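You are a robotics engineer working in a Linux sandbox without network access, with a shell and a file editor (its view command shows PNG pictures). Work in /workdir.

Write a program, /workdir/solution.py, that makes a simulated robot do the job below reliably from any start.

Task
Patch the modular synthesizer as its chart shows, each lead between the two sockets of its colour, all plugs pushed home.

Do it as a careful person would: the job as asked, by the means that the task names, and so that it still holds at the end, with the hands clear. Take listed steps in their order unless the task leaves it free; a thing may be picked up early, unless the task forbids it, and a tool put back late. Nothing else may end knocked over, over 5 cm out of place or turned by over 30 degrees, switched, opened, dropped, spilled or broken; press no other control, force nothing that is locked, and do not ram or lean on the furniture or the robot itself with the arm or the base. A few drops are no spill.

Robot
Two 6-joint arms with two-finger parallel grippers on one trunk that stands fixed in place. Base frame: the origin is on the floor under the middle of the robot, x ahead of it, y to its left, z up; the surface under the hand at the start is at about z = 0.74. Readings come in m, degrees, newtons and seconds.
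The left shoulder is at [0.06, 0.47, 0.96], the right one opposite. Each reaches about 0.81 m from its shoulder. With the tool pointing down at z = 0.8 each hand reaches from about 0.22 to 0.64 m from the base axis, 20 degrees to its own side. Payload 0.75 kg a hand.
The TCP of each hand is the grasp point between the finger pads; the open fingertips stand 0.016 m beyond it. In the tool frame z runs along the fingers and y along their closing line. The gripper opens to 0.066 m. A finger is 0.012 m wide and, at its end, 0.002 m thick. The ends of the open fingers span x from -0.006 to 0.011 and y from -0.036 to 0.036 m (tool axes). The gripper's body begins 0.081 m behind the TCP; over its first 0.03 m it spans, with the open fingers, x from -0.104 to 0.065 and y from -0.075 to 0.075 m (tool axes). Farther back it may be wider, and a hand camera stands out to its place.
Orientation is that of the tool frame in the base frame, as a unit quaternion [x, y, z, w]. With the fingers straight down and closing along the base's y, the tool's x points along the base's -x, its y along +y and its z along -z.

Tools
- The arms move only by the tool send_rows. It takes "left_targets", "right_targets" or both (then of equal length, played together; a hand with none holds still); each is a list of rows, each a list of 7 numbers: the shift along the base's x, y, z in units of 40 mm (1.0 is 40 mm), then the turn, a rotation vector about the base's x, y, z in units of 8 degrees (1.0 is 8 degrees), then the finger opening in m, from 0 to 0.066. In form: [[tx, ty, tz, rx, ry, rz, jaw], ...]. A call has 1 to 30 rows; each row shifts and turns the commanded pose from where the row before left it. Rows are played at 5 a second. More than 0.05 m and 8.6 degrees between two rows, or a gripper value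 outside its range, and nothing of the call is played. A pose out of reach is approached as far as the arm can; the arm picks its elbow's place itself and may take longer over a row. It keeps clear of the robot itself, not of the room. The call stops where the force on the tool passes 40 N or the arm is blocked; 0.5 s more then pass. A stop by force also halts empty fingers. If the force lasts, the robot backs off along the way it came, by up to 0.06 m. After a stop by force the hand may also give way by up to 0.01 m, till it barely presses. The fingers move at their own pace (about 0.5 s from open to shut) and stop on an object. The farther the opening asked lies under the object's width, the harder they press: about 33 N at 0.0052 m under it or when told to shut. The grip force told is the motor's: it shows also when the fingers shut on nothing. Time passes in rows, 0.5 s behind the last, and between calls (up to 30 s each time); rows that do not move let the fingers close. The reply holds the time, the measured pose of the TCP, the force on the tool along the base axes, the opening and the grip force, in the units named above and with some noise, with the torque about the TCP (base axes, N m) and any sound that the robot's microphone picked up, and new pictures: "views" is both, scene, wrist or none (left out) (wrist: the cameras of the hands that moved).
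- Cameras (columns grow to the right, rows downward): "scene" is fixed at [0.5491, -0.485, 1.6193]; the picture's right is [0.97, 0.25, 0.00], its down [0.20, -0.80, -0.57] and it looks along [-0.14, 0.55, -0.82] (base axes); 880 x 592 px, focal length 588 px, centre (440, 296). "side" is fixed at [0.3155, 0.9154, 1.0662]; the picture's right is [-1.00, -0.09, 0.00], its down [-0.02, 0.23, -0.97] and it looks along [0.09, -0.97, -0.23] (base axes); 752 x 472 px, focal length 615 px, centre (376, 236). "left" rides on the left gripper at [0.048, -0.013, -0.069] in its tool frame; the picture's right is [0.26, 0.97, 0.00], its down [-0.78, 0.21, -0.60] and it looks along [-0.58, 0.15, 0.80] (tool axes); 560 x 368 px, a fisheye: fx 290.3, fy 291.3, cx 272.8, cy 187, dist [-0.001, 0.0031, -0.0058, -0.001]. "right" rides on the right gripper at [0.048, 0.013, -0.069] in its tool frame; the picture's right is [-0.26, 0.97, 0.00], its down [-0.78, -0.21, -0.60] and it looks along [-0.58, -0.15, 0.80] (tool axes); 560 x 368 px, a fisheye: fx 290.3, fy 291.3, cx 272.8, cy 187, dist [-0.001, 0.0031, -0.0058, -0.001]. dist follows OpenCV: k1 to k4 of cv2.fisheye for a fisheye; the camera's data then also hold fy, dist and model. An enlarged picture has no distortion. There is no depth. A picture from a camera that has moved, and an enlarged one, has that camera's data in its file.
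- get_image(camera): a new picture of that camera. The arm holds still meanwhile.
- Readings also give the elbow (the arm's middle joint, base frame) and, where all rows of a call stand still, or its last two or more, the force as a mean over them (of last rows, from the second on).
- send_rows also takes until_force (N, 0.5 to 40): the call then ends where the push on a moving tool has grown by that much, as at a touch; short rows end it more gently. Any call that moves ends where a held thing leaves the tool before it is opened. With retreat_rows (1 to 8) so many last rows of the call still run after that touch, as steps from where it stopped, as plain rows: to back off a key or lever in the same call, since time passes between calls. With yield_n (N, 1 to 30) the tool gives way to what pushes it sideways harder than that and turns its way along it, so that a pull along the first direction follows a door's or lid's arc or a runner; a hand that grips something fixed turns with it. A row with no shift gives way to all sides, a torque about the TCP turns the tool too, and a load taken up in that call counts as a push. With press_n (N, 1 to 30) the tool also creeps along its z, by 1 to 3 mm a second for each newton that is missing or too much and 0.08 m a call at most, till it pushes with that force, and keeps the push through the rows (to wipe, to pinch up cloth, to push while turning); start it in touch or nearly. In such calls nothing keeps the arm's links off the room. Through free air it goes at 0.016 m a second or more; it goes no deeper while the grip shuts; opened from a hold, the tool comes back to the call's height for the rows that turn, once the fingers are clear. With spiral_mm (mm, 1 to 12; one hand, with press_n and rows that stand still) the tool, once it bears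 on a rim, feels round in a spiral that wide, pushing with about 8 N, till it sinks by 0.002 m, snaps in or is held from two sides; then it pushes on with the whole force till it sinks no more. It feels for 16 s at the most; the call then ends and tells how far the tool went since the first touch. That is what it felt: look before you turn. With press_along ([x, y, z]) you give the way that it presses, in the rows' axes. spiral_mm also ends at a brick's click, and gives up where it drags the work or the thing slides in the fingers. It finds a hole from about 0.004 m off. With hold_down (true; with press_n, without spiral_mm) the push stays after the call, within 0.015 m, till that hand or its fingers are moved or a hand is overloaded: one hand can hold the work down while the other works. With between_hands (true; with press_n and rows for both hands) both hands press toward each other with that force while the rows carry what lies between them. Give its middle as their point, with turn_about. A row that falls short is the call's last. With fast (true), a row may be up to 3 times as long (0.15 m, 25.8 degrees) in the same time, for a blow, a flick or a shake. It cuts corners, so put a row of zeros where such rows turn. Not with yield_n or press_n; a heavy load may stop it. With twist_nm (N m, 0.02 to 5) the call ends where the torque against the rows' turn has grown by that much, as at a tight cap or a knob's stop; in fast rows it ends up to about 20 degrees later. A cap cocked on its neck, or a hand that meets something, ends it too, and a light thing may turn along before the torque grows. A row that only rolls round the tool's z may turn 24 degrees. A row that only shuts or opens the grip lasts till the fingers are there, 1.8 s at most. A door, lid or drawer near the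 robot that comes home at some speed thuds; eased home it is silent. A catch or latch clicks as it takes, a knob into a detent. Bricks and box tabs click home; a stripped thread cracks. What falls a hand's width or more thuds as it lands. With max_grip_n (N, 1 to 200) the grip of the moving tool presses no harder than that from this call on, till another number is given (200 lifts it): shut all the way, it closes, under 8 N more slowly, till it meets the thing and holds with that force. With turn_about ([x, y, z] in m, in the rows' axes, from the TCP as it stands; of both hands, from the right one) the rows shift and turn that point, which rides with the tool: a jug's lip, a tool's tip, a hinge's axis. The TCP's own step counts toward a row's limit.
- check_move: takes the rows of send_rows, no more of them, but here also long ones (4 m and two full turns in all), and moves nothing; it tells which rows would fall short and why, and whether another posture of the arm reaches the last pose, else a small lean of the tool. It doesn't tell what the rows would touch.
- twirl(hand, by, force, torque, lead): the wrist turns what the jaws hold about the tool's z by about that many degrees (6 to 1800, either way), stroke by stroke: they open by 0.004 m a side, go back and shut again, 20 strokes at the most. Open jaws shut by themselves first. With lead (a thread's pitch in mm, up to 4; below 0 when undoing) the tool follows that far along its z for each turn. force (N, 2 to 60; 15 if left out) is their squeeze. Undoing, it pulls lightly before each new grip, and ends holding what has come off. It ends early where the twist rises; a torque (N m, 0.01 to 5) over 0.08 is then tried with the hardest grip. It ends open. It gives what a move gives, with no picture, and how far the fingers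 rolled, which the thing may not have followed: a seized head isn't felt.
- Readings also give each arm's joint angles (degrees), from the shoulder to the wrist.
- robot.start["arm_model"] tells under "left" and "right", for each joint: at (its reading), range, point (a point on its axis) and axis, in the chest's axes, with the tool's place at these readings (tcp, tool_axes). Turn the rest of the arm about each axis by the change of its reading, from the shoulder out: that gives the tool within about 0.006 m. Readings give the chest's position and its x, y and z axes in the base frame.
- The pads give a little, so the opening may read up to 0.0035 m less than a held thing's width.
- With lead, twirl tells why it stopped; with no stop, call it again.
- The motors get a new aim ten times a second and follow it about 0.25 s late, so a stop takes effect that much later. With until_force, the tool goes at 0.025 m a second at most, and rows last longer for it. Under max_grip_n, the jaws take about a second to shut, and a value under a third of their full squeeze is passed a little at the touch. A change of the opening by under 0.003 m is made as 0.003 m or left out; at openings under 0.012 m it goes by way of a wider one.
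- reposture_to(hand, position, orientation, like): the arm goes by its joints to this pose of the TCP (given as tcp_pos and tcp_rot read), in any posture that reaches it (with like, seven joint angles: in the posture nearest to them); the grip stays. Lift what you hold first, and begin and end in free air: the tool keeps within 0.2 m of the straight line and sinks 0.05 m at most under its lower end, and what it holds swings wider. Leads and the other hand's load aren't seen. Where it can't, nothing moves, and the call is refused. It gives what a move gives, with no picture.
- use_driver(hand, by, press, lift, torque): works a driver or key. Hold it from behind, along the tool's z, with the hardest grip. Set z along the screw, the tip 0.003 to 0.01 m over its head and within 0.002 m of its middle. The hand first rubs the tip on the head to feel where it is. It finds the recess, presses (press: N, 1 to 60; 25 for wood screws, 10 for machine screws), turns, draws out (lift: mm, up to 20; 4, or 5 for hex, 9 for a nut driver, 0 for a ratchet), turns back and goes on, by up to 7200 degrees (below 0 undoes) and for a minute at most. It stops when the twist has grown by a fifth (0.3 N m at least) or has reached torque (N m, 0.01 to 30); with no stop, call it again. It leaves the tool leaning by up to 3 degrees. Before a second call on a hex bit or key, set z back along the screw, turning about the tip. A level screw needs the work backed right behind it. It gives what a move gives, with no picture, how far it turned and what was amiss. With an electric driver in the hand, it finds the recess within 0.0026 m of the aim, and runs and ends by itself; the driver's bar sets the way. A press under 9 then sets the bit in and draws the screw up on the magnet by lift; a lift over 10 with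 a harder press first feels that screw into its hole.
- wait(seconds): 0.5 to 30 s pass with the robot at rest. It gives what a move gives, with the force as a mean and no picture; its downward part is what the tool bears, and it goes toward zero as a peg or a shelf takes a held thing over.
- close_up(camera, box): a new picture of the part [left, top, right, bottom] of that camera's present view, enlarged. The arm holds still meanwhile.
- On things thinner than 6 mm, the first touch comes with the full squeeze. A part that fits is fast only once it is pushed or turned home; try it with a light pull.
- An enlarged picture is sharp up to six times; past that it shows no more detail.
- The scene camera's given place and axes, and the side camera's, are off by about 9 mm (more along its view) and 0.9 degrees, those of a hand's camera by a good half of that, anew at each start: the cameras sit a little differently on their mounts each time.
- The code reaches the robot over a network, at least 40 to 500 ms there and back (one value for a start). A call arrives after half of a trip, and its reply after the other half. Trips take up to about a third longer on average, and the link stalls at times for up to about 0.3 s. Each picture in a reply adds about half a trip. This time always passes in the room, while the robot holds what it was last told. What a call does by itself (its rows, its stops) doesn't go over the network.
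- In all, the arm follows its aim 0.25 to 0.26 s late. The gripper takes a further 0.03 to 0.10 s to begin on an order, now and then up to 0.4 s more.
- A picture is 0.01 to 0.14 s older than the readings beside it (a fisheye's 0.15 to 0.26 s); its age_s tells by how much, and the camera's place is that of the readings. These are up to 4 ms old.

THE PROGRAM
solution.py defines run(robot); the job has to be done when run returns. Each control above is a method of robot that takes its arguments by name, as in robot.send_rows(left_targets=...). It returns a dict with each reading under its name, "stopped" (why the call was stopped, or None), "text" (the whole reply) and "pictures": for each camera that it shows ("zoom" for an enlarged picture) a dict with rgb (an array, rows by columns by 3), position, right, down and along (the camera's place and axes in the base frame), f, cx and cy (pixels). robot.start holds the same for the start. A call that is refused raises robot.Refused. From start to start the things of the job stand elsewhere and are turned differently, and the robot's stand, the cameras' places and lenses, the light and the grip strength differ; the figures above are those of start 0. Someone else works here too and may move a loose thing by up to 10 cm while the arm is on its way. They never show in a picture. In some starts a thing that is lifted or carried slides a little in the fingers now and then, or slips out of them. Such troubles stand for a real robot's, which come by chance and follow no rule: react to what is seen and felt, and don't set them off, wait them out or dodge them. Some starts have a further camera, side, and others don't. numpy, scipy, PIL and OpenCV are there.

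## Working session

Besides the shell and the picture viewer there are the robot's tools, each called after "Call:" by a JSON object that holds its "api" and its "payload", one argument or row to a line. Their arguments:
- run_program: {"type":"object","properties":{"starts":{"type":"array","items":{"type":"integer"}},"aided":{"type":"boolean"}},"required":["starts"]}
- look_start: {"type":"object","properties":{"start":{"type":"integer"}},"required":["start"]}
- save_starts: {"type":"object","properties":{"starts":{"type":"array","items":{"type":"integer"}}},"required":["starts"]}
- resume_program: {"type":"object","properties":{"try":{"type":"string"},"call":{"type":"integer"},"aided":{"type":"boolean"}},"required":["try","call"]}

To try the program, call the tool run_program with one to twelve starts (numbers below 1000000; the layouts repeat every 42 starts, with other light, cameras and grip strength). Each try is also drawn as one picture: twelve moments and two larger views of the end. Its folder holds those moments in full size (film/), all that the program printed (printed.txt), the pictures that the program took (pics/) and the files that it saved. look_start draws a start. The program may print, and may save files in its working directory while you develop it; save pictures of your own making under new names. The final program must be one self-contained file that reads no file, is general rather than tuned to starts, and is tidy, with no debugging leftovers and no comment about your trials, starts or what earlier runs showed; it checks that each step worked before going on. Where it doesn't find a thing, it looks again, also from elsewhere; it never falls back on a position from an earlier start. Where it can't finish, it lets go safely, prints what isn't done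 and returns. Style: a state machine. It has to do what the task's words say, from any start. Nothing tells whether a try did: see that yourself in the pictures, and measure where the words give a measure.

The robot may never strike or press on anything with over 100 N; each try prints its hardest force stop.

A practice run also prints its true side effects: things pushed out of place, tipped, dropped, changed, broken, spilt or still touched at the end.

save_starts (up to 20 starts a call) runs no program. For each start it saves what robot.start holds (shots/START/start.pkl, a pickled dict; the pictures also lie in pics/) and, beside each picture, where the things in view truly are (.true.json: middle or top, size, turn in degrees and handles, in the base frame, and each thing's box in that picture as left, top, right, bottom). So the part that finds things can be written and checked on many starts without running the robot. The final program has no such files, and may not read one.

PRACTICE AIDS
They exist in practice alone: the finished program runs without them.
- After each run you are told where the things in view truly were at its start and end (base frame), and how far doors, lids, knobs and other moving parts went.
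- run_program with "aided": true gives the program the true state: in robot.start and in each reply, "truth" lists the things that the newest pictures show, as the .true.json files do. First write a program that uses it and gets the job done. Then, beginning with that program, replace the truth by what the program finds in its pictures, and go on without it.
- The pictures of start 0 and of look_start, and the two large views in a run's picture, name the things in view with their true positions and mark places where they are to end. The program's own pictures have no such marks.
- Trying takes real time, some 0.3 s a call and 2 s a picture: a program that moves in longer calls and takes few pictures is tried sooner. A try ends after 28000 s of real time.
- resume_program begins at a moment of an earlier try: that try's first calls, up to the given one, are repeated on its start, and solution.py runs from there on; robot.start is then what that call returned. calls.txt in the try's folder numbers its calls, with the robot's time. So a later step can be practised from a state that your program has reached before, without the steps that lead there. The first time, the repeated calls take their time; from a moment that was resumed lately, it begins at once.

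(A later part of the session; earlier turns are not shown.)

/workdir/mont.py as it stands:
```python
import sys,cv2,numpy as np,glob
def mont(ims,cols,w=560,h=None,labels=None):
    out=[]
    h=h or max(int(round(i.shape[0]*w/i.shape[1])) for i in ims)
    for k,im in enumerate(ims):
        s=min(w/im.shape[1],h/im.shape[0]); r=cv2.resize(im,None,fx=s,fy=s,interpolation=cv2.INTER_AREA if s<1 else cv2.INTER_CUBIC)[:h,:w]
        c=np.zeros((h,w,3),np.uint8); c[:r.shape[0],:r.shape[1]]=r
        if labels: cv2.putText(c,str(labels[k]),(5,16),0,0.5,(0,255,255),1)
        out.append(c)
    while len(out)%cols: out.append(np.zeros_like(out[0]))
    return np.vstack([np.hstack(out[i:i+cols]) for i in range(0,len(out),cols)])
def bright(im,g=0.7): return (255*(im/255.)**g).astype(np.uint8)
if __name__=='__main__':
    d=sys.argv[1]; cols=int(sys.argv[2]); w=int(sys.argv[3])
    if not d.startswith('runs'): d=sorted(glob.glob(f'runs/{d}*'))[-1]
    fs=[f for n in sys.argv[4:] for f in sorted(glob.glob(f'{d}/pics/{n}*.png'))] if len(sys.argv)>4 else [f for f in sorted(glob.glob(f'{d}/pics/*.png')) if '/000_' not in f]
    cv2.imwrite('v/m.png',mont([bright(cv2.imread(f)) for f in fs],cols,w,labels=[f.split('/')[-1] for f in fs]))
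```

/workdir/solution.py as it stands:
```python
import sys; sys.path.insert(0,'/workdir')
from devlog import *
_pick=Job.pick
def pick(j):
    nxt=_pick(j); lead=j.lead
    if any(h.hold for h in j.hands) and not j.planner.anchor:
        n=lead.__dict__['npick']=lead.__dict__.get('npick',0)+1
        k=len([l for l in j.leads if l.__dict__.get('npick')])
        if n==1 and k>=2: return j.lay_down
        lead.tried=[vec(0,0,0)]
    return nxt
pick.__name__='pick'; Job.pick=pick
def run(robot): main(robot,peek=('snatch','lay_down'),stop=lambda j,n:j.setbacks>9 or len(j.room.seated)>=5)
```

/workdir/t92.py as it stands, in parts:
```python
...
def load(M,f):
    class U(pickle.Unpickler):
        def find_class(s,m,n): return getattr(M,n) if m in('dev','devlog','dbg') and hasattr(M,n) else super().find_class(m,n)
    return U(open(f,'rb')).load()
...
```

Call:
{"api": "run_program", "payload": {
  "starts": [30,3,8,14]
}}

```text
start 30: the program ran to its end; ended at 1076 s after 512 calls; force stops 0; side effects: sy white b is still touched; picture: runs/048_start30/film.png
truly, at the start (base frame, m): red synthesizer lead middle [0.347, 0.415, 0.743]; red synthesizer plug middle [0.323, 0.316, 0.747], turned 33.0 degrees; red synthesizer plug middle [0.362, 0.314, 0.747], turned 150.0 degrees; yellow synthesizer lead middle [0.38, -0.258, 0.743]; yellow synthesizer plug middle [0.353, -0.16, 0.747], turned 130.0 degrees; yellow synthesizer plug middle [0.393, -0.157, 0.747], turned 59.0 degrees; blue synthesizer lead middle [0.444, 0.408, 0.743]; blue synthesizer plug middle [0.412, 0.311, 0.747], turned 28.0 degrees; blue synthesizer plug middle [0.451, 0.306, 0.747], turned 145.0 degrees; white synthesizer lead middle [0.441, -0.267, 0.743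]; white synthesizer plug middle [0.434, -0.165, 0.747], turned 119.0 degrees; white synthesizer plug middle [0.474, -0.17, 0.747], turned 48.0 degrees; purple synthesizer lead middle [0.521, 0.372, 0.743]; purple synthesizer plug middle [0.496, 0.273, 0.747], turned 33.0 degrees; purple synthesizer plug middle [0.536, 0.271, 0.747], turned 150.0 degrees; orange synthesizer lead middle [0.583, -0.275, 0.743]
truly, at the end (base frame, m): red synthesizer lead middle [0.347, 0.415, 0.743]; red synthesizer plug middle [0.323, 0.316, 0.747], turned 24.0 degrees; red synthesizer plug middle [0.362, 0.314, 0.747], turned 152.0 degrees; yellow synthesizer lead middle [0.38, -0.258, 0.743]; yellow synthesizer plug middle [0.353, -0.16, 0.747], turned 110.0 degrees; yellow synthesizer plug middle [0.393, -0.157, 0.747], turned 42.0 degrees; blue synthesizer lead middle [0.444, 0.408, 0.743]; blue synthesizer plug middle [0.412, 0.311, 0.747], turned 28.0 degrees; blue synthesizer plug middle [0.451, 0.306, 0.747], turned 145.0 degrees; white synthesizer lead middle [0.42, -0.074, 0.909]; white synthesizer plug middle [0.436, 0.01, 0.821], turned 90.0 degrees; white synthesizer plug middle [0.355, -0.197, 0.954], turned -139.0 degrees; purple synthesizer lead middle [0.421, 0.046, 0.87]; purple synthesizer plug middle [0.485, 0.068, 0.821], turned 67.0 degrees; purple synthesizer plug middle [0.384, 0.007, 0.821], turned 8.0 degrees; orange synthesizer lead middle [0.583, -0.275, 0.743]
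snatch: the hanging plug is out of sight
snatch: the hanging plug is out of sight
catch: the hanging plug cannot be seen
push_home: the plug has not snapped home
regrip: the plug is no longer in its socket
find_hole: another cord lies under the plug
find_hole: another cord lies under the plug
seated 5 setbacks 7

start 3: the program ran to its end; ended at 939 s after 474 calls; force stops 0; side effects: sy pink a is still touched; picture: runs/048_start3/film.png
truly, at the start (base frame, m): red synthesizer lead middle [0.316, 0.3, 0.743]; red synthesizer plug middle [0.283, 0.204, 0.747], turned 27.0 degrees; red synthesizer plug middle [0.322, 0.198, 0.747], turned 144.0 degrees; yellow synthesizer lead middle [0.359, -0.34, 0.743]; yellow synthesizer plug middle [0.308, -0.251, 0.747], turned 145.0 degrees; yellow synthesizer plug middle [0.346, -0.239, 0.747], turned 74.0 degrees; blue synthesizer lead middle [0.404, 0.286, 0.743]; blue synthesizer plug middle [0.377, 0.188, 0.747], turned 32.0 degrees; blue synthesizer plug middle [0.417, 0.185, 0.747], turned 148.0 degrees; white synthesizer lead middle [0.435, -0.386, 0.743]; white synthesizer plug middle [0.415, -0.286, 0.747], turned 126.0 degrees; white synthesizer plug middle [0.455, -0.286, 0.747], turned 56.0 degrees; purple synthesizer lead middle [0.543, 0.288, 0.743]; purple synthesizer plug middle [0.497, 0.197, 0.747], turned 20.0 degrees; purple synthesizer plug middle [0.536, 0.186, 0.747], turned 137.0 degrees; orange synthesizer lead middle [0.644, -0.331, 0.743]
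truly, at the end (base frame, m): red synthesizer lead middle [0.316, 0.3, 0.743]; red synthesizer plug middle [0.283, 0.204, 0.747], turned 30.0 degrees; red synthesizer plug middle [0.322, 0.198, 0.747], turned 142.0 degrees; yellow synthesizer lead middle [0.358, -0.34, 0.743]; yellow synthesizer plug middle [0.308, -0.251, 0.747], turned 60.0 degrees; yellow synthesizer plug middle [0.346, -0.238, 0.747], turned -173.0 degrees; blue synthesizer lead middle [0.398, 0.286, 0.743]; blue synthesizer plug middle [0.374, 0.188, 0.747], turned 144.0 degrees; blue synthesizer plug middle [0.417, 0.185, 0.747], turned 163.0 degrees; white synthesizer lead middle [0.485, -0.033, 0.905]; white synthesizer plug middle [0.485, 0.03, 0.821], turned 41.0 degrees; white synthesizer plug middle [0.442, -0.081, 0.821], turned -62.0 degrees; purple synthesizer lead middle [0.438, -0.054, 0.917]; purple synthesizer plug middle [0.489, -0.023, 0.821], turned 84.0 degrees; purple synthesizer plug middle [0.39, -0.085, 0.821], turned 24.0 degrees; orange synthesizer lead middle [0.644, -0.331, 0.743]
hand_back: the right hand does not get at the pin
hand_back: the left hand missed the pin
snatch: the right hand does not get at the barrel
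catch: the right hand missed the barrel
snatch: the right hand does not get at the barrel
seated 5 setbacks 5

start 8: the program ran to its end; ended at 785 s after 381 calls; force stops 0; side effects: sy pink b is still touched; picture: runs/048_start8/film.png
truly, at the start (base frame, m): red synthesizer lead middle [0.259, 0.141, 0.743]; red synthesizer plug middle [0.249, 0.04, 0.747], turned 41.0 degrees; red synthesizer plug middle [0.289, 0.044, 0.747], turned 158.0 degrees; yellow synthesizer lead middle [0.346, -0.435, 0.743]; yellow synthesizer plug middle [0.297, -0.346, 0.747], turned 144.0 degrees; yellow synthesizer plug middle [0.336, -0.334, 0.747], turned 73.0 degrees; blue synthesizer lead middle [0.334, 0.257, 0.743]; blue synthesizer plug middle [0.316, 0.156, 0.747], turned 37.0 degrees; blue synthesizer plug middle [0.356, 0.157, 0.747], turned 154.0 degrees; white synthesizer lead middle [0.429, -0.405, 0.743]; white synthesizer plug middle [0.403, -0.306, 0.747], turned 130.0 degrees; white synthesizer plug middle [0.443, -0.304, 0.747], turned 59.0 degrees; purple synthesizer lead middle [0.482, 0.248, 0.743]; purple synthesizer plug middle [0.433, 0.159, 0.747], turned 18.0 degrees; purple synthesizer plug middle [0.471, 0.147, 0.747], turned 135.0 degrees; orange synthesizer lead middle [0.49, -0.39, 0.743]
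truly, at the end (base frame, m): red synthesizer lead middle [0.259, 0.141, 0.743]; red synthesizer plug middle [0.249, 0.04, 0.747], turned 41.0 degrees; red synthesizer plug middle [0.289, 0.044, 0.747], turned 158.0 degrees; yellow synthesizer lead middle [0.342, -0.435, 0.743]; yellow synthesizer plug middle [0.297, -0.345, 0.747], turned 31.0 degrees; yellow synthesizer plug middle [0.33, -0.334, 0.747], turned 148.0 degrees; blue synthesizer lead middle [0.333, 0.257, 0.743]; blue synthesizer plug middle [0.316, 0.156, 0.747], turned 98.0 degrees; blue synthesizer plug middle [0.356, 0.157, 0.747], turned 169.0 degrees; white synthesizer lead middle [0.454, -0.073, 0.915]; white synthesizer plug middle [0.419, -0.13, 0.821], turned 66.0 degrees; white synthesizer plug middle [0.462, -0.019, 0.821], turned -26.0 degrees; purple synthesizer lead middle [0.392, -0.077, 0.896]; purple synthesizer plug middle [0.367, -0.135, 0.821], turned -85.0 degrees; purple synthesizer plug middle [0.466, -0.072, 0.821], turned 71.0 degrees; orange synthesizer lead middle [0.488, -0.39, 0.743]
snatch: the right hand does not get at the barrel
seated 5 setbacks 1

start 14: the program ran to its end; ended at 840 s after 394 calls; force stops 1, the hardest at 40 N; side effects: sy pink b is still touched; picture: runs/048_start14/film.png
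truly, at the start (base frame, m): red synthesizer lead middle [0.311, 0.275, 0.743]; red synthesizer plug middle [0.291, 0.175, 0.747], turned 35.0 degrees; red synthesizer plug middle [0.331, 0.175, 0.747], turned 152.0 degrees; yellow synthesizer lead middle [0.391, -0.329, 0.743]; yellow synthesizer plug middle [0.353, -0.235, 0.747], turned 137.0 degrees; yellow synthesizer plug middle [0.392, -0.227, 0.747], turned 66.0 degrees; blue synthesizer lead middle [0.38, 0.341, 0.743]; blue synthesizer plug middle [0.392, 0.24, 0.747], turned 53.0 degrees; blue synthesizer plug middle [0.43, 0.252, 0.747], turned 170.0 degrees; white synthesizer lead middle [0.501, -0.312, 0.743]; white synthesizer plug middle [0.447, -0.226, 0.747], turned 147.0 degrees; white synthesizer plug middle [0.484, -0.212, 0.747], turned 77.0 degrees; purple synthesizer lead middle [0.484, 0.366, 0.743]; purple synthesizer plug middle [0.49, 0.264, 0.747], turned 50.0 degrees; purple synthesizer plug middle [0.529, 0.274, 0.747], turned 167.0 degrees; orange synthesizer lead middle [0.572, -0.315, 0.743]
truly, at the end (base frame, m): red synthesizer lead middle [0.311, 0.275, 0.743]; red synthesizer plug middle [0.291, 0.175, 0.747], turned 55.0 degrees; red synthesizer plug middle [0.331, 0.175, 0.747], turned 128.0 degrees; yellow synthesizer lead middle [0.391, -0.329, 0.743]; yellow synthesizer plug middle [0.353, -0.235, 0.747], turned 137.0 degrees; yellow synthesizer plug middle [0.392, -0.227, 0.747], turned 66.0 degrees; blue synthesizer lead middle [0.379, 0.34, 0.743]; blue synthesizer plug middle [0.391, 0.239, 0.747], turned 93.0 degrees; blue synthesizer plug middle [0.43, 0.252, 0.747], turned 39.0 degrees; white synthesizer lead middle [0.453, 0.031, 0.905]; white synthesizer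 plug middle [0.506, 0.07, 0.821], turned -122.0 degrees; white synthesizer plug middle [0.445, -0.033, 0.821], turned -1.0 degrees; purple synthesizer lead middle [0.459, -0.004, 0.867]; purple synthesizer plug middle [0.502, 0.016, 0.821], turned 167.0 degrees; purple synthesizer plug middle [0.394, -0.029, 0.821], turned 114.0 degrees; orange synthesizer lead middle [0.572, -0.315, 0.743]
snatch: the left hand missed the barrel
push_home: stopped in row 4 (left hand): the force on the tool passed its limit at 40 N
seated 5 setbacks 2
```

```bash
cd /workdir && cp final_v1.py solution.py; for s in 30 3; do echo "=== $s"; grep -n -E "^[0-9]+ |^!!|sought|nearer|snatch|seen off|take|width|watch" runs/048_start$s/notes.txt | awk '/ snatch | catch |lay_down/{p=1} / insert /{p=0} p' | cut -c1-170; done
```

```text
=== 30
29:61 snatch pink t=129 real=142
31:    18 sought [135 121 -54.9] [-0.14 -0.32 -0.94] 0.43 0.60
32:    19 nearer [-11.1 -5.9 -25.0] [-0.27 -0.35 -0.90] 0.21
33:    19 snatch 0.0 [410 54.8 914] [-0.35 -0.01 -0.94] tool [-0.08 0.54 -0.84] lean 35.1
34:    20 seen off by [-22.5 13.1 23.1] 6.4 0.00
35:!! 72 snatch: the hanging plug is out of sight
36:74 recover pink t=185 real=234
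37:76 catch pink t=189 real=236
41:    23 watch [0.00 0.00 0.00] 0.90
42:    24 watch [0.03 -0.54 -0.02] 0.92
43:    25 watch [-0.06 -0.48 -0.07] 0.88
44:    26 take 0.0 [4.4 2.4 1.1] 0.95
45:    27 take 0.0 [-0.23 -1.06 0.12] 0.94
46:    27 width 12.5
47:91 check_catch pink t=225 real=281
98:164 lay_down purple t=357 real=483
99:172 pick purple t=377 real=510
103:    64 take 55.0 [-2.3 -9.7 -37.9] 0.80
104:    65 take 20.0 [4.2 -1.2 -19.5] 0.62
105:    66 take 0.0 [-1.7 -0.4 -1.9] 0.60
106:    67 take 0.0 [1.3 0.9 0.3] 0.55
107:    67 width 12.5
109:189 hand_back purple t=415 real=560
112:    70 seen off by [-1.5 -3.5 1.0] 0.9
113:    71 take 20.0 [0.7 -2.0 -20.7] 0.78
114:    72 take 0.0 [1.9 -1.4 0.9] 0.71
115:    72 width 4.9
117:201 catch purple t=437 real=597
121:    75 watch [0.00 0.00 0.00] 0.80
122:    76 watch [0.01 -0.80 -0.02] 0.73
123:    77 watch [0.00 -1.17 0.29] 0.78
124:    78 take 0.0 [4.8 -0.3 0.3] 0.68
125:    79 take 0.0 [1.19 0.02 -0.33] 0.73
126:    79 width 12.5
127:217 check_catch purple t=482 real=668
181:295 lay_down white t=626 real=888
182:304 pick white t=650 real=921
185:   112 take 55.0 [0.3 1.9 -55.3] 0.56
186:   113 take 20.0 [0.4 0.4 -15.8] 0.81
187:   114 take 0.0 [1.2 1.9 -0.9] 0.81
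188:   114 width 4.9
190:317 snatch white t=674 real=953
192:   116 sought [2.1 -172 95.0] [0.01 -0.44 -0.90] 0.42 0.71
193:   117 nearer [-3.3 -7.4 10.5] [-0.05 -0.53 -0.85] 0.18
194:   117 snatch 0.0 [313 -14.7 1066] [0.14 -0.42 -0.90] tool [-0.46 -0.60 -0.66] lean 33.0
195:   118 seen off by [13.7 -29.9 46.6] 38.2 0.14
196:!! 329 snatch: the hanging plug is out of sight
197:331 recover white t=746 real=1083
198:333 catch white t=750 real=1086
202:!! 343 catch: the hanging plug cannot be seen
203:345 recover white t=0 real=1147
204:345 snatch white t=0 real=1147
206:   125 sought [-20.9 29.0 65.7] [0.26 -0.06 -0.96] 0.90 0.73
207:   126 nearer [-0.29 0.80 -0.24] [0.31 0.02 -0.95] 0.89
208:   126 snatch 0.0 [333 198 969] [0.31 0.01 -0.95] tool [0.39 -0.49 -0.78] lean 30.9
209:   127 seen off by [-1.4 1.1 8.7] 1.7 0.43
210:   128 watch [0.00 0.00 0.00] 0.33
211:   129 watch [1.6 1.3 2.8] 0.53
212:   130 watch [1.1 1.4 1.9] 0.55
213:   131 watch [-0.04 0.24 0.14] 0.54
214:   132 take 0.0 [0.71 0.50 -0.43] 0.14
215:   132 width 12.2
216:370 check_catch white t=876 real=1282
272:430 catch white t=942 real=1464
276:   161 watch [0.00 0.00 0.00] 0.48
277:   162 watch [0.05 0.10 -0.39] 0.40
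278:   163 watch [0.37 -0.39 -0.12] 0.47
279:   164 take 0.0 [-1.4 -1.2 -1.0] 0.54
280:   164 width 12.5
281:444 check_catch white t=985 real=1520
=== 3
44:82 catch purple t=158 real=193
48:    30 watch [0.00 0.00 0.00] 0.68
49:    31 watch [0.01 -0.12 0.14] 0.68
50:    32 watch [0.00 0.06 0.05] 0.70
51:    33 take 0.0 [3.1 -0.2 0.8] 0.57
52:    34 take 0.0 [-0.43 1.03 0.18] 0.56
53:    34 width 12.5
54:99 check_catch purple t=200 real=261
114:184 lay_down white t=342 real=475
115:192 pick white t=363 real=506
118:    70 take 55.0 [1.5 -0.7 -50.4] 1.09
119:    71 take 20.0 [1.7 -0.6 -21.4] 1.07
120:    72 take 0.0 [-0.2 0.4 -1.3] 0.97
121:    72 width 12.5
123:205 hand_back white t=386 real=537
126:    75 seen off by [-18.9 3.2 -12.2] -3.7
127:    76 take 20.0 [1.7 -2.0 -20.0] 0.14
128:    77 take 0.0 [-2.5 1.3 -1.6] 0.22
129:    78 take 0.0 [-2.7 1.3 -1.1] 0.21
130:    79 take 0.0 [-2.5 1.9 -0.0] 0.23
131:    79 width 0.0
132:!! 219 hand_back: the left hand missed the pin
133:221 recover white t=410 real=576
134:223 hand_back white t=413 real=580
137:    82 seen off by [-1.2 7.5 -1.2] -1.0
138:    83 take 20.0 [0.5 -2.2 -18.9] 0.48
139:    84 take 0.0 [-0.6 -2.1 1.9] 0.48
140:    85 take 0.0 [0.17 0.97 -0.44] 0.55
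141:    85 width 4.8
143:237 catch white t=436 real=619
147:    88 watch [0.00 0.00 0.00] 0.85
148:    89 watch [0.06 0.01 0.06] 0.89
149:    90 watch [0.02 0.01 0.07] 0.89
150:    91 take 0.0 [3.2 0.4 0.7] 0.74
151:    92 take 0.0 [-0.58 1.04 0.58] 0.61
152:    92 width 12.2
153:252 check_catch white t=469 real=662
215:335 lay_down pink t=604 real=887
216:342 pick pink t=622 real=915
219:   124 take 55.0 [2.6 1.4 -45.5] 0.75
220:   125 take 20.0 [1.6 0.8 -19.3] 0.70
221:   126 take 0.0 [-1.1 -1.3 -1.0] 0.88
222:   126 width 4.8
224:355 snatch pink t=646 real=949
226:   128 sought [37.6 11.0 -1.5] [0.08 0.04 -1.00] 1.00 0.80
227:   129 nearer [0.1 -1.5 0.9] [0.08 0.05 -1.00] 1.14
228:   129 snatch 0.0 [343 79.8 966] [0.08 0.05 -1.00] tool [-0.08 0.58 -0.81] lean 31.4
229:   130 seen off by [3.3 1.4 -3.1] 0.5 1.11
230:   131 watch [0.00 0.00 0.00] 1.18
231:   132 watch [-0.01 0.02 -0.05] 1.19
232:   133 watch [-0.11 0.05 -0.06] 1.17
233:   134 take 0.0 [-1.5 14.0 -2.3] 1.08
234:   135 take 0.0 [1.0 13.9 -5.3] 1.07
235:   136 take 0.0 [0.8 11.2 -5.9] 1.05
236:!! 378 snatch: the right hand does not get at the barrel
237:380 recover pink t=720 real=1064
238:382 catch pink t=722 real=1068
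242:   139 watch [0.00 0.00 0.00] 1.01
243:   140 watch [-0.01 -0.36 -0.03] 1.04
244:   141 watch [0.10 -0.76 0.06] 1.04
245:   142 take 0.0 [3.4 1.5 -0.7] 0.97
246:   143 take 0.0 [-0.7 -0.4 2.4] 0.97
247:   144 take 0.0 [-1.9 -2.0 -0.9] 0.97
248:   144 width 9.8
249:!! 399 catch: the right hand missed the barrel
250:401 recover pink t=764 real=1136
251:403 snatch pink t=768 real=1141
253:   146 sought [29.9 -4.3 3.7] [0.07 0.10 -0.99] 0.92 0.81
254:   147 nearer [0.22 -0.55 -1.26] [0.07 0.08 -0.99] 1.02
255:   147 snatch 0.0 [327 -192 934] [0.07 0.08 -0.99] tool [-0.27 0.56 -0.78] lean 35.8
256:   148 seen off by [1.8 -2.1 -7.2] 1.2 1.26
257:   149 watch [0.00 0.00 0.00] 1.22
258:   150 watch [1.23 -0.25 -1.19] 1.20
259:   151 watch [0.56 0.16 -0.88] 1.21
260:   152 watch [-2.4 1.7 1.1] 1.24
261:   153 watch [-0.05 0.79 -0.14] 1.24
262:   154 watch [0.40 0.40 -0.34] 1.23
263:   155 take 0.0 [17.9 13.7 -18.3] 0.97
264:   156 take 0.0 [14.2 8.8 5.1] 1.05
265:   157 take 0.0 [13.4 -12.3 0.3] 0.50
266:!! 432 snatch: the right hand does not get at the barrel
267:434 recover pink t=860 real=1312
268:436 catch pink t=863 real=1315
272:   160 watch [0.00 0.00 0.00] 0.93
273:   161 watch [0.83 0.55 -0.37] 0.87
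274:   162 watch [1.12 0.92 -0.32] 0.96
275:   163 take 0.0 [3.7 -1.1 0.2] 0.83
276:   164 take 0.0 [-1.3 0.7 -0.8] 0.90
277:   164 width 12.5
278:452 check_catch pink t=904 real=1388
```

```bash
cd /workdir && for s in 8 14; do echo "=== $s"; grep -n -E "^[0-9]+ |^!!|sought|nearer|snatch|seen off|take|width|watch" runs/048_start$s/notes.txt | awk '/ snatch | catch |lay_down/{p=1} / insert /{p=0} p' | cut -c1-170; done; grep -n -B12 -A12 "force on the tool" runs/048_start14/notes.txt | cut -c1-170; cat pics.py
```

```text
=== 8
28:59 snatch purple t=128 real=143
30:    20 sought [38.5 -10.0 -9.5] [0.12 -0.03 -0.99] 0.79 0.37
31:    21 nearer [-3.3 -2.8 1.0] [0.08 -0.06 -1.00] 1.25
32:    21 snatch 0.0 [435 11.8 906] [0.08 -0.06 -1.00] tool [0.49 0.43 -0.76] lean 36.2
33:    22 seen off by [-1.3 -0.5 -0.5] 0.4 1.24
34:    23 watch [0.00 0.00 0.00] 1.25
35:    24 watch [0.12 0.49 -0.21] 1.26
36:    25 watch [0.04 0.61 -0.33] 1.28
37:    26 take 0.0 [7.4 7.4 -2.8] 1.06
38:    27 take 0.0 [2.6 9.8 -3.5] 1.05
39:    28 take 0.0 [-0.9 10.9 -2.3] 1.14
40:!! 82 snatch: the right hand does not get at the barrel
41:84 recover purple t=202 real=256
42:86 catch purple t=204 real=259
46:    31 watch [0.00 0.00 0.00] 1.08
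47:    32 watch [0.08 -0.21 -0.17] 1.15
48:    33 watch [0.14 -0.66 0.42] 1.05
49:    34 take 0.0 [1.4 1.2 1.1] 1.05
50:    34 width 12.8
51:100 check_catch purple t=245 real=325
103:177 lay_down white t=392 real=541
104:185 pick white t=410 real=567
107:    69 take 55.0 [3.0 0.1 -48.7] 1.07
108:    70 take 20.0 [1.0 -0.3 -20.0] 1.07
109:    71 take 0.0 [-0.15 -0.07 -0.67] 1.06
110:    71 width 12.6
112:198 hand_back white t=435 real=599
115:    74 seen off by [-2.7 4.7 -2.3] -3.0
116:    75 take 20.0 [-0.5 -0.4 -19.2] 0.63
117:    76 take 0.0 [0.07 0.58 0.81] 0.63
118:    76 width 4.8
120:210 catch white t=458 real=639
124:    79 watch [0.00 0.00 0.00] 1.11
125:    80 watch [-0.01 -0.02 0.12] 1.14
126:    81 watch [-0.07 -0.08 0.19] 1.12
127:    82 take 0.0 [4.3 0.4 0.4] 0.82
128:    83 take 0.0 [0.03 -1.16 -0.01] 0.60
129:    83 width 12.8
130:225 check_catch white t=491 real=694
188:313 lay_down pink t=625 real=899
189:320 pick pink t=643 real=925
192:   116 take 55.0 [-0.2 1.0 -49.6] 0.93
193:   117 take 20.0 [0.7 -0.1 -20.6] 0.92
194:   118 take 0.0 [1.9 -0.2 1.3] 1.03
195:   118 width 4.8
197:333 snatch pink t=666 real=958
199:   120 sought [6.3 -5.5 -3.0] [0.06 -0.18 -0.98] 1.05 0.80
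200:   121 nearer [2.3 -2.6 2.0] [0.06 -0.15 -0.99] 1.26
201:   121 snatch 0.0 [329 18.2 965] [0.08 -0.14 -0.99] tool [0.33 0.30 -0.89] lean 28.7
202:   122 seen off by [-3.0 -1.4 -1.0] 0.5 1.20
203:   123 watch [0.00 0.00 0.00] 1.31
204:   124 watch [-0.14 -0.18 0.02] 1.31
205:   125 watch [-0.06 -0.35 0.04] 1.31
206:   126 take 0.0 [0.42 1.07 -0.89] 1.24
207:   126 width 12.6
208:356 check_catch pink t=747 real=1084
=== 14
28:59 snatch white t=130 real=141
30:    16 sought [-23.3 -33.5 -13.7] [-0.09 0.48 -0.87] 0.72 0.77
31:    17 nearer [-3.4 5.5 5.8] [-0.14 0.57 -0.81] 0.60
32:    17 snatch 0.0 [416 -115 894] [0.56 0.18 -0.81] tool [0.59 -0.38 -0.72] lean 32.3
33:    18 seen off by [12.0 10.4 12.7] 36.7 0.96
34:    18 snatch 0.0 [423 -117 916] [0.03 -0.11 -0.99] tool [0.32 -0.62 -0.72] lean 35.8
35:    19 seen off by [2.7 -4.7 -4.1] 2.0 0.88
36:    20 watch [0.00 0.00 0.00] 0.89
37:    21 watch [-0.45 0.26 0.21] 0.90
38:    22 watch [-0.99 0.49 -0.60] 0.84
39:    23 take 0.0 [1.6 2.3 0.1] 0.10
40:    23 width 0.0
41:!! 82 snatch: the left hand missed the barrel
42:84 recover white t=223 real=268
43:86 catch white t=226 real=271
47:    26 watch [0.00 0.00 0.00] 0.89
48:    27 watch [0.07 -0.04 0.05] 0.87
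49:    28 watch [0.11 -0.06 -0.07] 0.89
50:    29 take 0.0 [4.3 -0.4 -0.5] 0.50
51:    30 take 0.0 [-0.45 -0.15 -0.78] 0.65
52:    30 width 12.6
53:101 check_catch white t=258 real=314
128:205 lay_down purple t=409 real=544
129:212 pick purple t=426 real=570
132:    71 take 55.0 [-0.5 2.6 -55.7] 0.86
133:    72 take 20.0 [2.6 1.2 -16.0] 0.88
134:    73 take 0.0 [1.5 -0.8 0.0] 0.95
135:    73 width 4.8
137:225 snatch purple t=450 real=600
139:    75 sought [14.5 -21.4 -9.5] [0.02 -0.25 -0.97] 0.94 0.77
140:    76 nearer [1.6 -0.9 1.2] [0.01 -0.15 -0.99] 1.27
141:    76 snatch 0.0 [338 -18.5 1019] [0.03 -0.15 -0.99] tool [0.46 0.29 -0.84] lean 35.1
142:    77 seen off by [0.54 0.35 -0.07] 0.9 0.96
143:    78 watch [0.00 0.00 0.00] 0.97
144:    79 watch [-0.00 -0.02 0.02] 0.94
145:    80 watch [-0.08 -0.04 0.08] 0.94
146:    81 take 0.0 [0.8 -2.0 0.2] 0.88
147:    81 width 12.6
148:249 check_catch purple t=537 real=728
202:324 lay_down pink t=665 real=957
203:332 pick pink t=685 real=986
206:   110 take 55.0 [-0.1 0.6 -50.7] 0.95
207:   111 take 20.0 [0.6 0.3 -18.7] 0.97
208:   112 take 0.0 [-0.19 -0.94 -0.94] 1.10
209:   112 width 4.8
211:345 snatch pink t=709 real=1018
213:   114 sought [14.7 -18.7 -16.8] [0.04 -0.16 -0.99] 0.85 0.71
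214:   115 nearer [1.7 -0.8 0.5] [0.04 -0.15 -0.99] 1.21
215:   115 snatch 0.0 [318 -111 1002] [0.06 -0.15 -0.99] tool [0.32 0.25 -0.91] lean 26.7
216:   116 seen off by [-0.1 2.0 -4.2] 0.4 1.01
217:   117 watch [0.00 0.00 0.00] 0.91
218:   118 watch [0.09 0.29 -0.66] 0.89
219:   119 watch [-0.19 -1.01 0.18] 0.89
220:   120 take 0.0 [0.7 0.4 -2.4] 0.95
221:   121 take 0.0 [1.4 -0.0 -0.1] 0.91
222:   121 width 12.6
223:370 check_catch pink t=796 real=1161
99-    53 tip [2.5 0.5 17.7] rings 3.5 panel [-1.5 0.2 1.6]
100-    54 held left [14.6 0.3 24.4] 24.1 0.31 12.2
101-    54 tip [0.4 2.3 9.2] rings 3.1 panel [-1.6 0.1 1.6]
102-    55 held left [14.7 0.1 23.9] 23.9 0.14 12.2
103-    55 tip [-1.3 1.1 -4.1] rings 2.8 panel [-1.7 -0.0 1.5]
104-    56 held left [14.8 0.0 23.9] 24.2 0.16 12.2
105-    56 tip [-1.2 1.0 -10.8] rings 2.7 panel [-1.5 -0.3 1.7]
106-    57 held left [14.9 0.1 24.1] 24.5 0.10 12.2
107-    57 tip [-1.1 1.0 -15.0] rings 2.7 panel [-1.3 -0.3 1.8]
108-    58 cord at pin 0.00
109-170 push_home white t=354 real=479
110-    58 push 17 [-2.0 1.6 0.6] 1
111:!! 175 push_home: stopped in row 4 (left hand): the force on the tool passed its limit at 40 N
112-177 recover white t=363 real=497
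113-    59 climb 0 [0.7 -0.6 4.9]
114-183 check_plugs white t=371 real=505
115-    60 height (3, 1) [-0.4 2.0 1.0] -0.7 0.73
116-    61 height (1, 0) [-2.5 1.7 2.1] -0.8 0.76
117-    62 height (3, 1) [-1.4 -1.5 2.8] 0.2 0.80
118-    63 height (1, 0) [-1.1 -1.5 1.1] -0.2 0.64
119-    63 rises (3, 1)0.1/0.5 (1, 0)0.0/0.0
120-191 pick purple t=383 real=517
121-    64 lying [489 266 745 -73.2 51.0]
122-    64 pick left pin 0.0 inserter right ((2, 0), (3, 2))
123-    65 take 55.0 [-0.2 2.6 -53.7] 0.92
import cv2,glob,sys
from mont import mont
# pics.py cols width run:ov:1-3,5 ...
fs=[]
for a in sys.argv[3:]:
    run,kind,rs=a.split(':'); r,_,s=run.partition('_'); d=sorted(glob.glob(f'runs/{r}_start{s or "*"}'))[-1]
    for x in rs.split(','):
        suffix=x[-1] if x[-1] in 'ab' else ''; x=x.rstrip('ab'); lo,_,hi=x.partition('-')
        for n in range(int(lo),int(hi or lo)+1): fs+=sorted(glob.glob(f'{d}/{kind}/{n:03d}{suffix}*.jpg'))
cv2.imwrite('v/m.png',mont([cv2.imread(f) for f in fs],int(sys.argv[1]),int(sys.argv[2]),labels=[f.split('/')[1][9:]+':'+f.split('/')[-1][:-4] for f in fs])); print(len(fs))
```

```bash
cd /workdir && python3 pics.py 5 380 048_3:ov:133-136,155-157 048_8:ov:25-28 048_14:ov:22-23 048_30:ov:18-20,116-118,125,131,132 && sed -n 168,178p runs/048_start14/calls.txt | cut -c1-260
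```

```text
22
168 353.5 s send_rows
169 353.8 s close_up
170 354.1 s close_up
171 358.2 s send_rows
172 359.5 s send_rows
173 360.5 s send_rows
174 361.9 s send_rows
175 363.2 s send_rows
176 363.3 s close_up
177 363.5 s close_up
178 364.4 s send_rows
```

View /workdir/v/m.png

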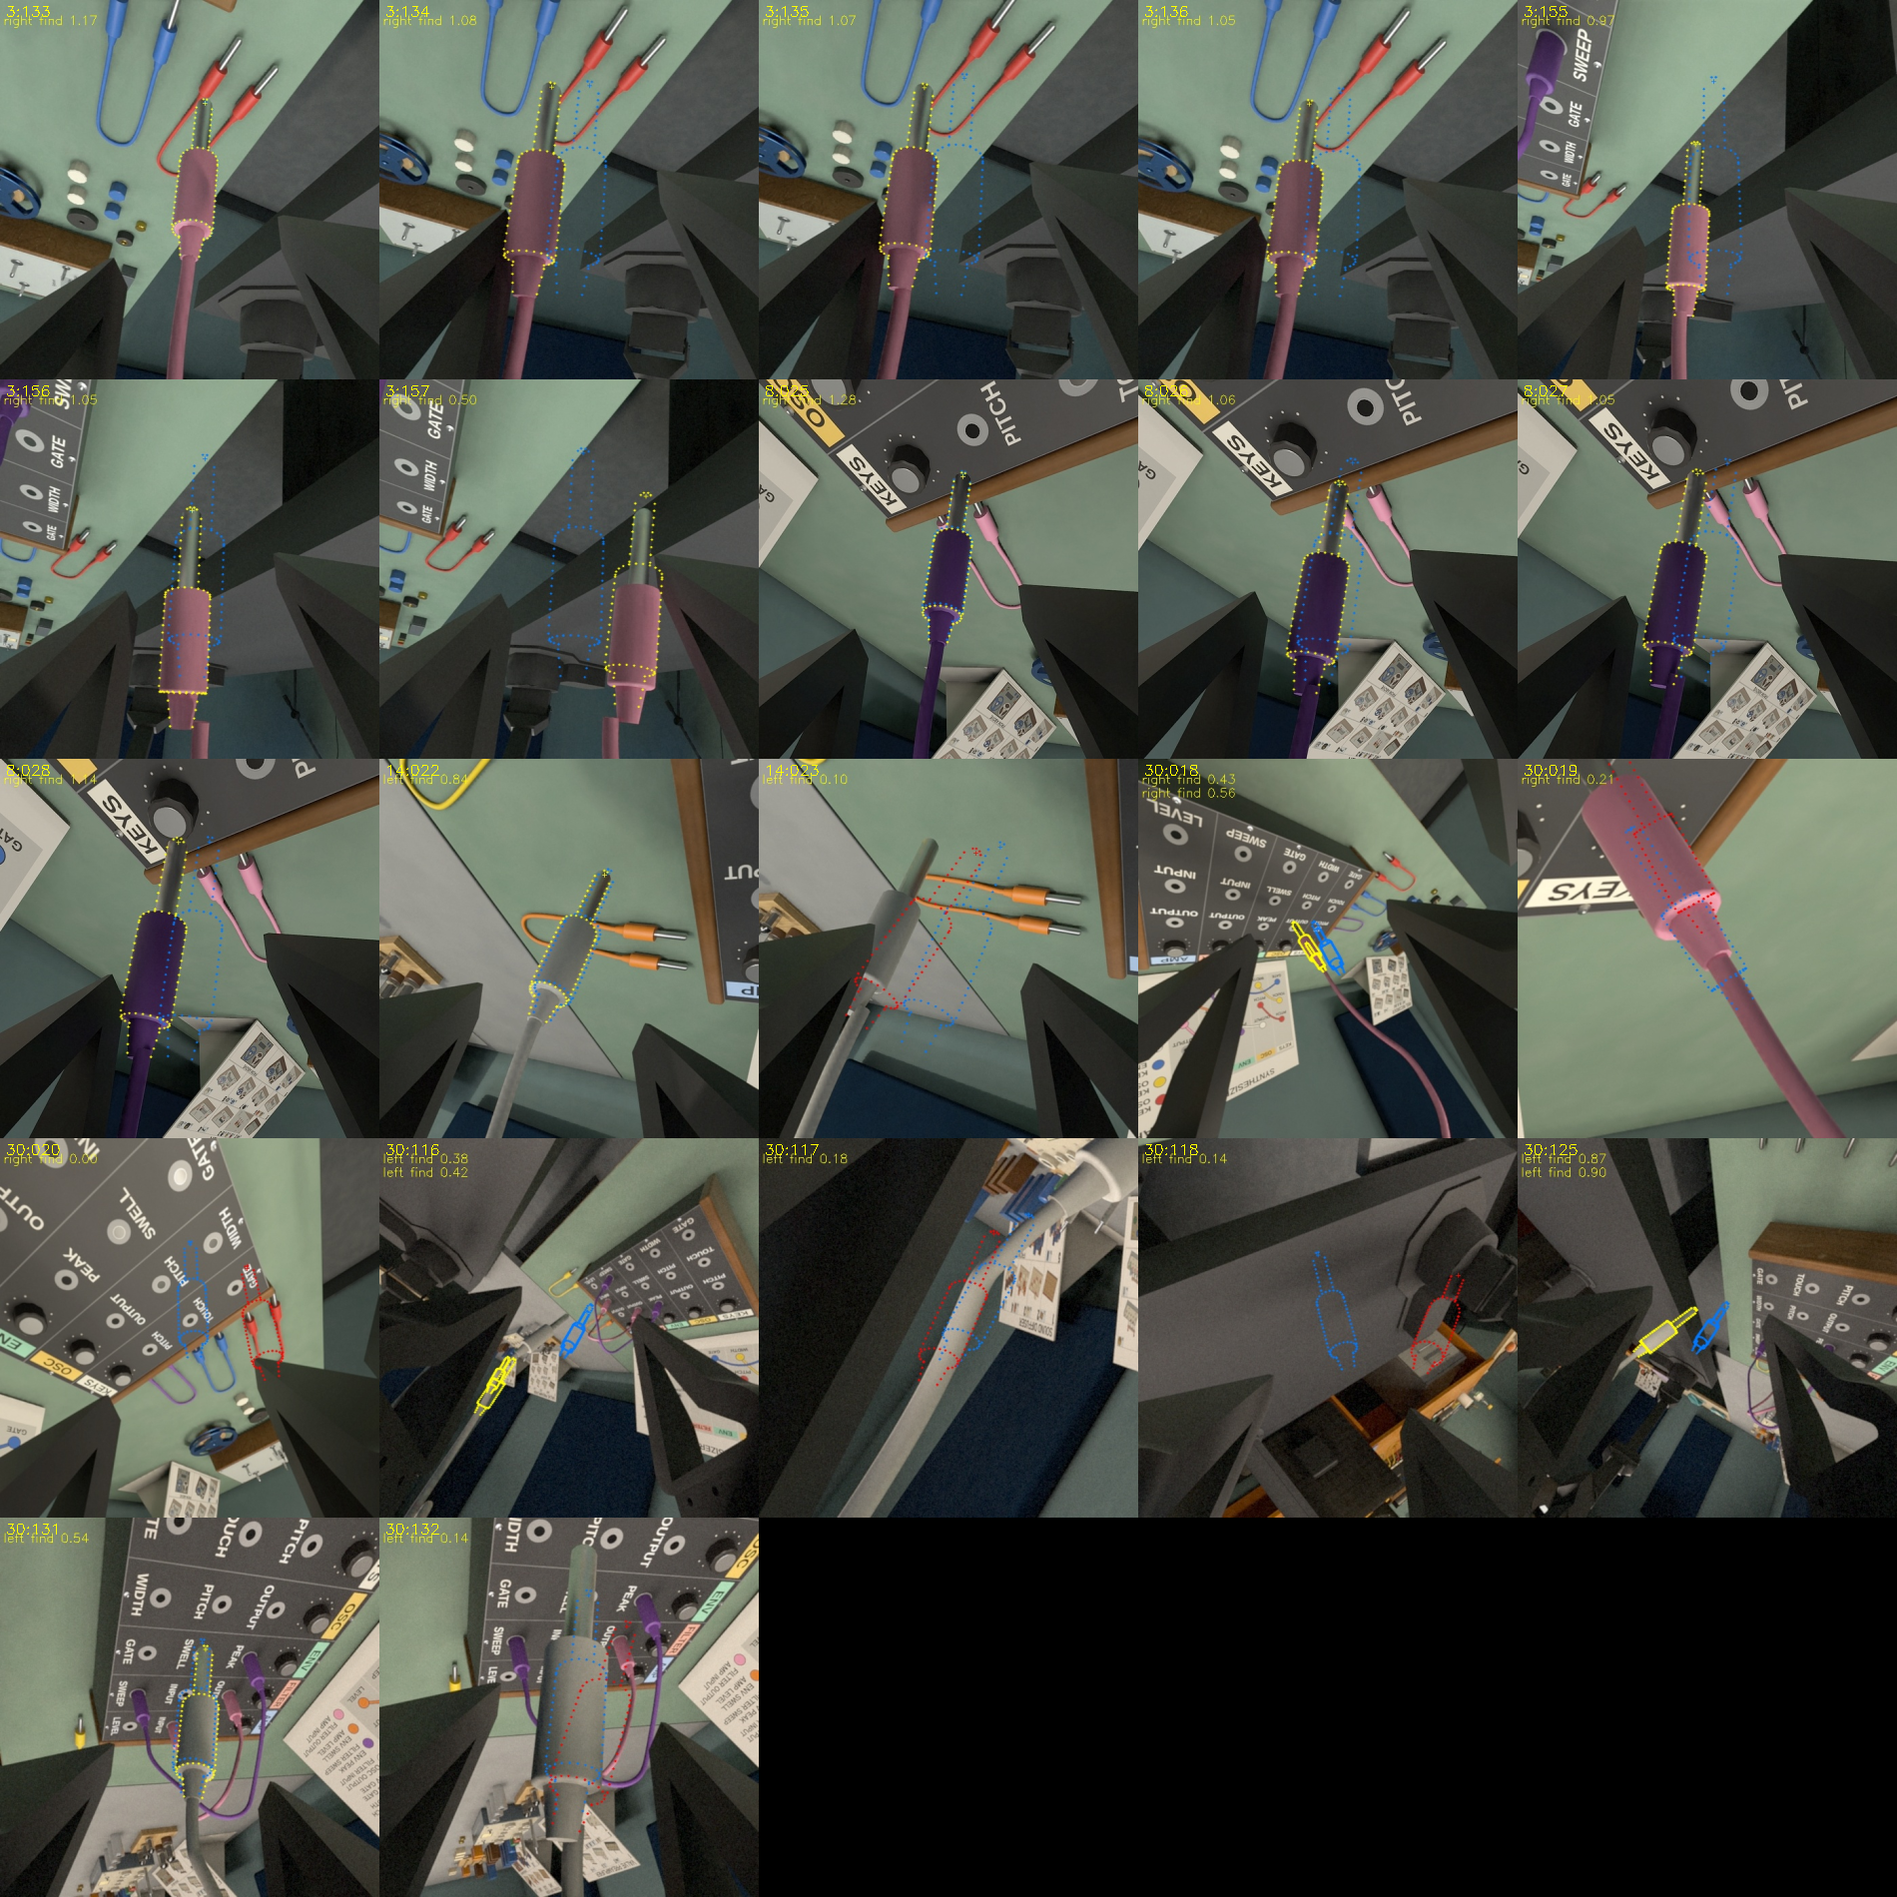

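```bash
cd /workdir && grep -n "def find" -A42 src/f_plug.py | head -90; grep -n "CATCHES" src/*.py; grep -n "^FAINT\|GLIMPSED, \|GLIMPSED =" src/*.py; cat runs/047_start30/printed.txt
```

```text
215:    def find(self, guess, reach, depth=0.02, swing=20):
216-        """The likeliest plug near a guess, and its merit."""
217-        sigma = vec(*[max(reach, depth)] * 3, swing, swing) / 2
218-        plug, merit = self.settle(guess, sigma, self.search(guess, reach, depth, swing))
219-        return plug, merit * self.coloured(plug)
220-
221-    def lying(self, height):
222-        """All plugs that lie at about this height with their merits, best first."""
223-        plane, found = Pose(self.eye + self.camera.pose.z * (height - self.eye[2]) / self.camera.pose.z[2], np.eye(3)), []
224-        points, layers = self.map_of(plane, 0.24)
225-        points, layers = points[::2, ::2], cv2.pyrDown(layers)
226-        plugs = [plug_pose(plane.p, compass(angle), compass(angle + 90)).ahead(BARREL_LENGTH / 2)
227-                 for angle in range(0, 360, 8)]
228-        merits = np.array([cv2.matchTemplate(layers, 4 * cv2.pyrDown(plug_stencil(plug, plane.p + UP, plane)), cv2.TM_CCORR)
229-                           for plug in plugs])
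230-        best = merits.max(0)
231-        tops = np.argwhere((best > 0.45) & (best == cv2.dilate(best, np.ones((9, 9)))))
232-        for i, j in sorted(tops, key=lambda top: -best[tuple(top)])[:6]:
233-            axis = plugs[merits[:, i, j].argmax()].z
234-            roughs = [plug_pose(points[i, j], way * axis, np.cross(UP, axis)).ahead(BARREL_LENGTH / 2) for way in (1, -1)]
235-            plug, merit = max((self.settle(rough, vec(0.004, 0.004, 0.004, 10, 4), [rough]) for rough in roughs),
236-                              key=lambda fit: fit[1] + 0.3 * self.cord_behind(fit[0]))
237-            if merit > SEEN and self.coloured(plug) and all(norm(plug.p - other.p) > 0.012 for other, _ in found):
238-                found.append((plug, merit))
239-        return sorted(found, key=lambda entry: -entry[1])
240-
241-
242-def white_balance(rgb):
243-    """Gains that give the green table top, which fills much of the picture, its known colour."""
244-    pixels = rgb[::4, ::4].reshape(-1, 3).astype(np.float32)
245-    lit = pixels[:, 1] > 0.6 * np.quantile(pixels[:, 1], 0.7)
246-    table = pixels[lit & (np.abs(chroma(pixels) - chroma(TABLE_RGB)) < 0.06)]
247-    return (TABLE_RGB / np.median(table, axis=0) if len(table) > 500 else np.ones(3)).astype(np.float32)
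src/i_plans.py:7:CATCHES = ((30, 18), (30, -22), (37, 28), (41, -22))  # least lean and cant at which a hanging plug is caught, try by try
src/i_plans.py:258:        self.too_steep = 0 if held else 50 * (LEANS[:, None] < CATCHES[0][0])
src/k_job.py:255:        (_, lean, onward), (least_lean, cant) = self.best_seating(), CATCHES[len(lead.tried) // 2 % len(CATCHES)]
src/f_plug.py:8:PLAIN, SEEN, GLIMPSED, FAINT = 0.6, 0.45, 0.3, 0.08
hand_over: the right hand does not get at the barrel
hand_over: stopped in row 8 (right hand): the force on the tool passed its limit at 40 N
catch: the hanging plug cannot be seen
find_hole: the plug slipped out of the left hand
catch: the plug does not hang where it can be caught
catch: the hanging plug cannot be seen
catch: the hanging plug is out of sight
catch: the plug does not hang where it can be caught
catch: the hanging plug is out of sight
catch: the hanging plug cannot be seen
pick: the right hand missed the pin
pick: the right hand missed the pin
catch: the hanging plug cannot be seen
catch: the plug does not hang where it can be caught
catch: the plug does not hang where it can be caught
catch: the hanging plug cannot be seen
pick: the right hand does not get at the pin
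pick: the right hand does not get at the pin
Not done: the white lead is not patched
```

```bash
cd /workdir && python3 - <<'EOF'
import pickle,numpy as np
L=pickle.load(open('runs/048_start14/log.pkl','rb'))
for n,name,k,r in L:
    if 170<=n<=182 and name=='send_rows':
        rows=np.array(k.get('left_targets',[[0]*7])); print(n,{a:b for a,b in k.items() if 'targets' not in a},len(rows),(rows[:,:3].sum(0)*40).round(1),rows[-1,6],'pos',np.round(np.array(r['left_tcp_pos'])*1e3,1),'F',np.round(r['left_contact_force'],1),r['left_width'],r['stopped'],r.get('heard'))
EOF
grep -n "def go" -A48 src/c_motion.py
```

```text
171 {} 17 [ -7.9   6.4 -27.8] 0.0 pos [508.5  66.5 847.4] F [ 1.7 -3.   6.2] 0.0122 None snap
172 {} 3 [ 9.5 -8.4 24.3] 0.0 pos [508.7  66.4 847.6] F [-0.5 -1.2  1.2] 0.0122 None None
173 {} 1 [0. 0. 0.] 0.026 pos [508.7  66.5 847.4] F [ 6.3 -4.9  0.9] 0.0262 None None
174 {} 4 [-8.  11.1 32.4] 0.026 pos [501.   82.6 854. ] F [ 19.  -14.4 -13.5] 0.026 None None
175 {} 4 [-6.3  9.8 13.9] 0.026 pos [494.9  89.8 860. ] F [-0.8  0.1  4.7] 0.0262 stopped in row 4 (left hand): the force on the tool passed its limit at 40 N (the readings are from after the stop); the commanded pose is now the measured one None
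178 {} 1 [0. 0. 0.] 0.026 pos [494.8  89.9 859.7] F [-0.7 -0.4  3.8] 0.0262 None None
179 {} 4 [-7.2  9.9 33. ] 0.026 pos [487.   98.3 876.8] F [11.2 -9.7 -4.8] 0.0262 None None
180 {} 3 [ 1.4 -3.4 22.7] 0.026 pos [486.1  98.6 894.4] F [ 1.2 -1.7 -7.3] 0.0262 None None
181 {} 4 [-0.2 -0.2 25.4] 0.026 pos [487.1  98.1 921.2] F [ 2.1 -0.5 -7.4] 0.0262 None None
182 {} 1 [0 0 0] 0 pos [487.2  98.  921.6] F [ 1.4 -0.6 -5.7] 0.0262 None None
161:    def go(self, hand, *goals, speed=1.0):
162-        """Move one tool straight to each pose in turn."""
163-        self.follow({hand: straight(hand, goals)}, speed)
164-
165-    def grip(self, hand, opening, rows=1):
166-        hand.jaw = opening
167-        self.send({hand: hand.still(rows)})
168-
169-    def push_down(self, hand, pose, force):
170-        """Push the held plug down from a pose, with a sway so that it does not jam.
171-
172-        Each joint aims beyond the pose by what the force bends it.
173-        """
174-        torques = hand.arm.torques(hand.q, hand.plug.p, -force * UP)
175-        outward = (pose.p - hand.arm.shoulder) * (1, 1, 0)
176-        reach = 0.005 - 0.002 * ramp(norm(outward), 0.57, 0.63)  # a stretched arm is stiffer
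177-        sway = reach * np.sin(np.linspace(0, math.tau, 13))[:, None] * unit(outward)
178-        bends = torques / hand.STIFFNESS + 0.8 * np.clip(2 * torques, -1, 1) * hand.DEAD_BAND
179-        aims = hand.arm.posture(pose.shifted(sway)) + bends
180-        onset = np.linspace(hand.q + hand.slack * hand.DEAD_BAND, aims[0], 3, endpoint=False)
181-        self.send({hand: hand.steps(np.vstack([onset, aims])).tolist() + hand.still(2)})
182-        hand.slack = (aims[-1] - hand.q) / hand.DEAD_BAND
183-
184-    def overview(self, point, radius):
185-        """An enlarged picture from the scene camera of what lies within a radius of a point."""
186-        size = vec(*self.scene.rgb.shape[1::-1])
187-        middle = np.clip(self.scene.project(point), 0, size)
188-        half = self.scene.focal[0] * radius / norm(point - self.scene.pose.p)
189-        return self.close_up("scene", [*np.maximum(middle - half, 0), *np.minimum(middle + half, size)])
190-
191-    def close_up(self, camera, box):
192-        reply = self.robot.close_up(camera=camera, box=[int(edge) for edge in box])
193-        self.listen(reply)
194-        return Camera(reply["pictures"]["zoom"])
195-
196-    def picture(self, hand, box):
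197-        """An enlarged picture of a part of the hand's view, with the camera at its corrected place."""
198-        camera = self.close_up(hand.name, box)
199-        hand.locate(camera.pose @ hand.mount.inverse())
200-        camera.pose = hand.eye
201-        return camera
202-
203-    def look(self, hand, point, radius):
204-        """An enlarged picture of what lies within a radius of a point."""
205-        hand.fisheye.pose = hand.eye
206-        height, width = hand.fisheye.rgb.shape[:2]
207-        half = np.clip(hand.fisheye.focal[0] * math.atan2(radius, norm(point - hand.eye.p)), 45, 200)
208-        u, v = np.clip(hand.fisheye.project(point), 10, (width - 10, height - 10))
209-        return self.picture(hand, [max(u - half, 0), max(v - half, 0), min(u + half, width), min(v + half, height)])
```

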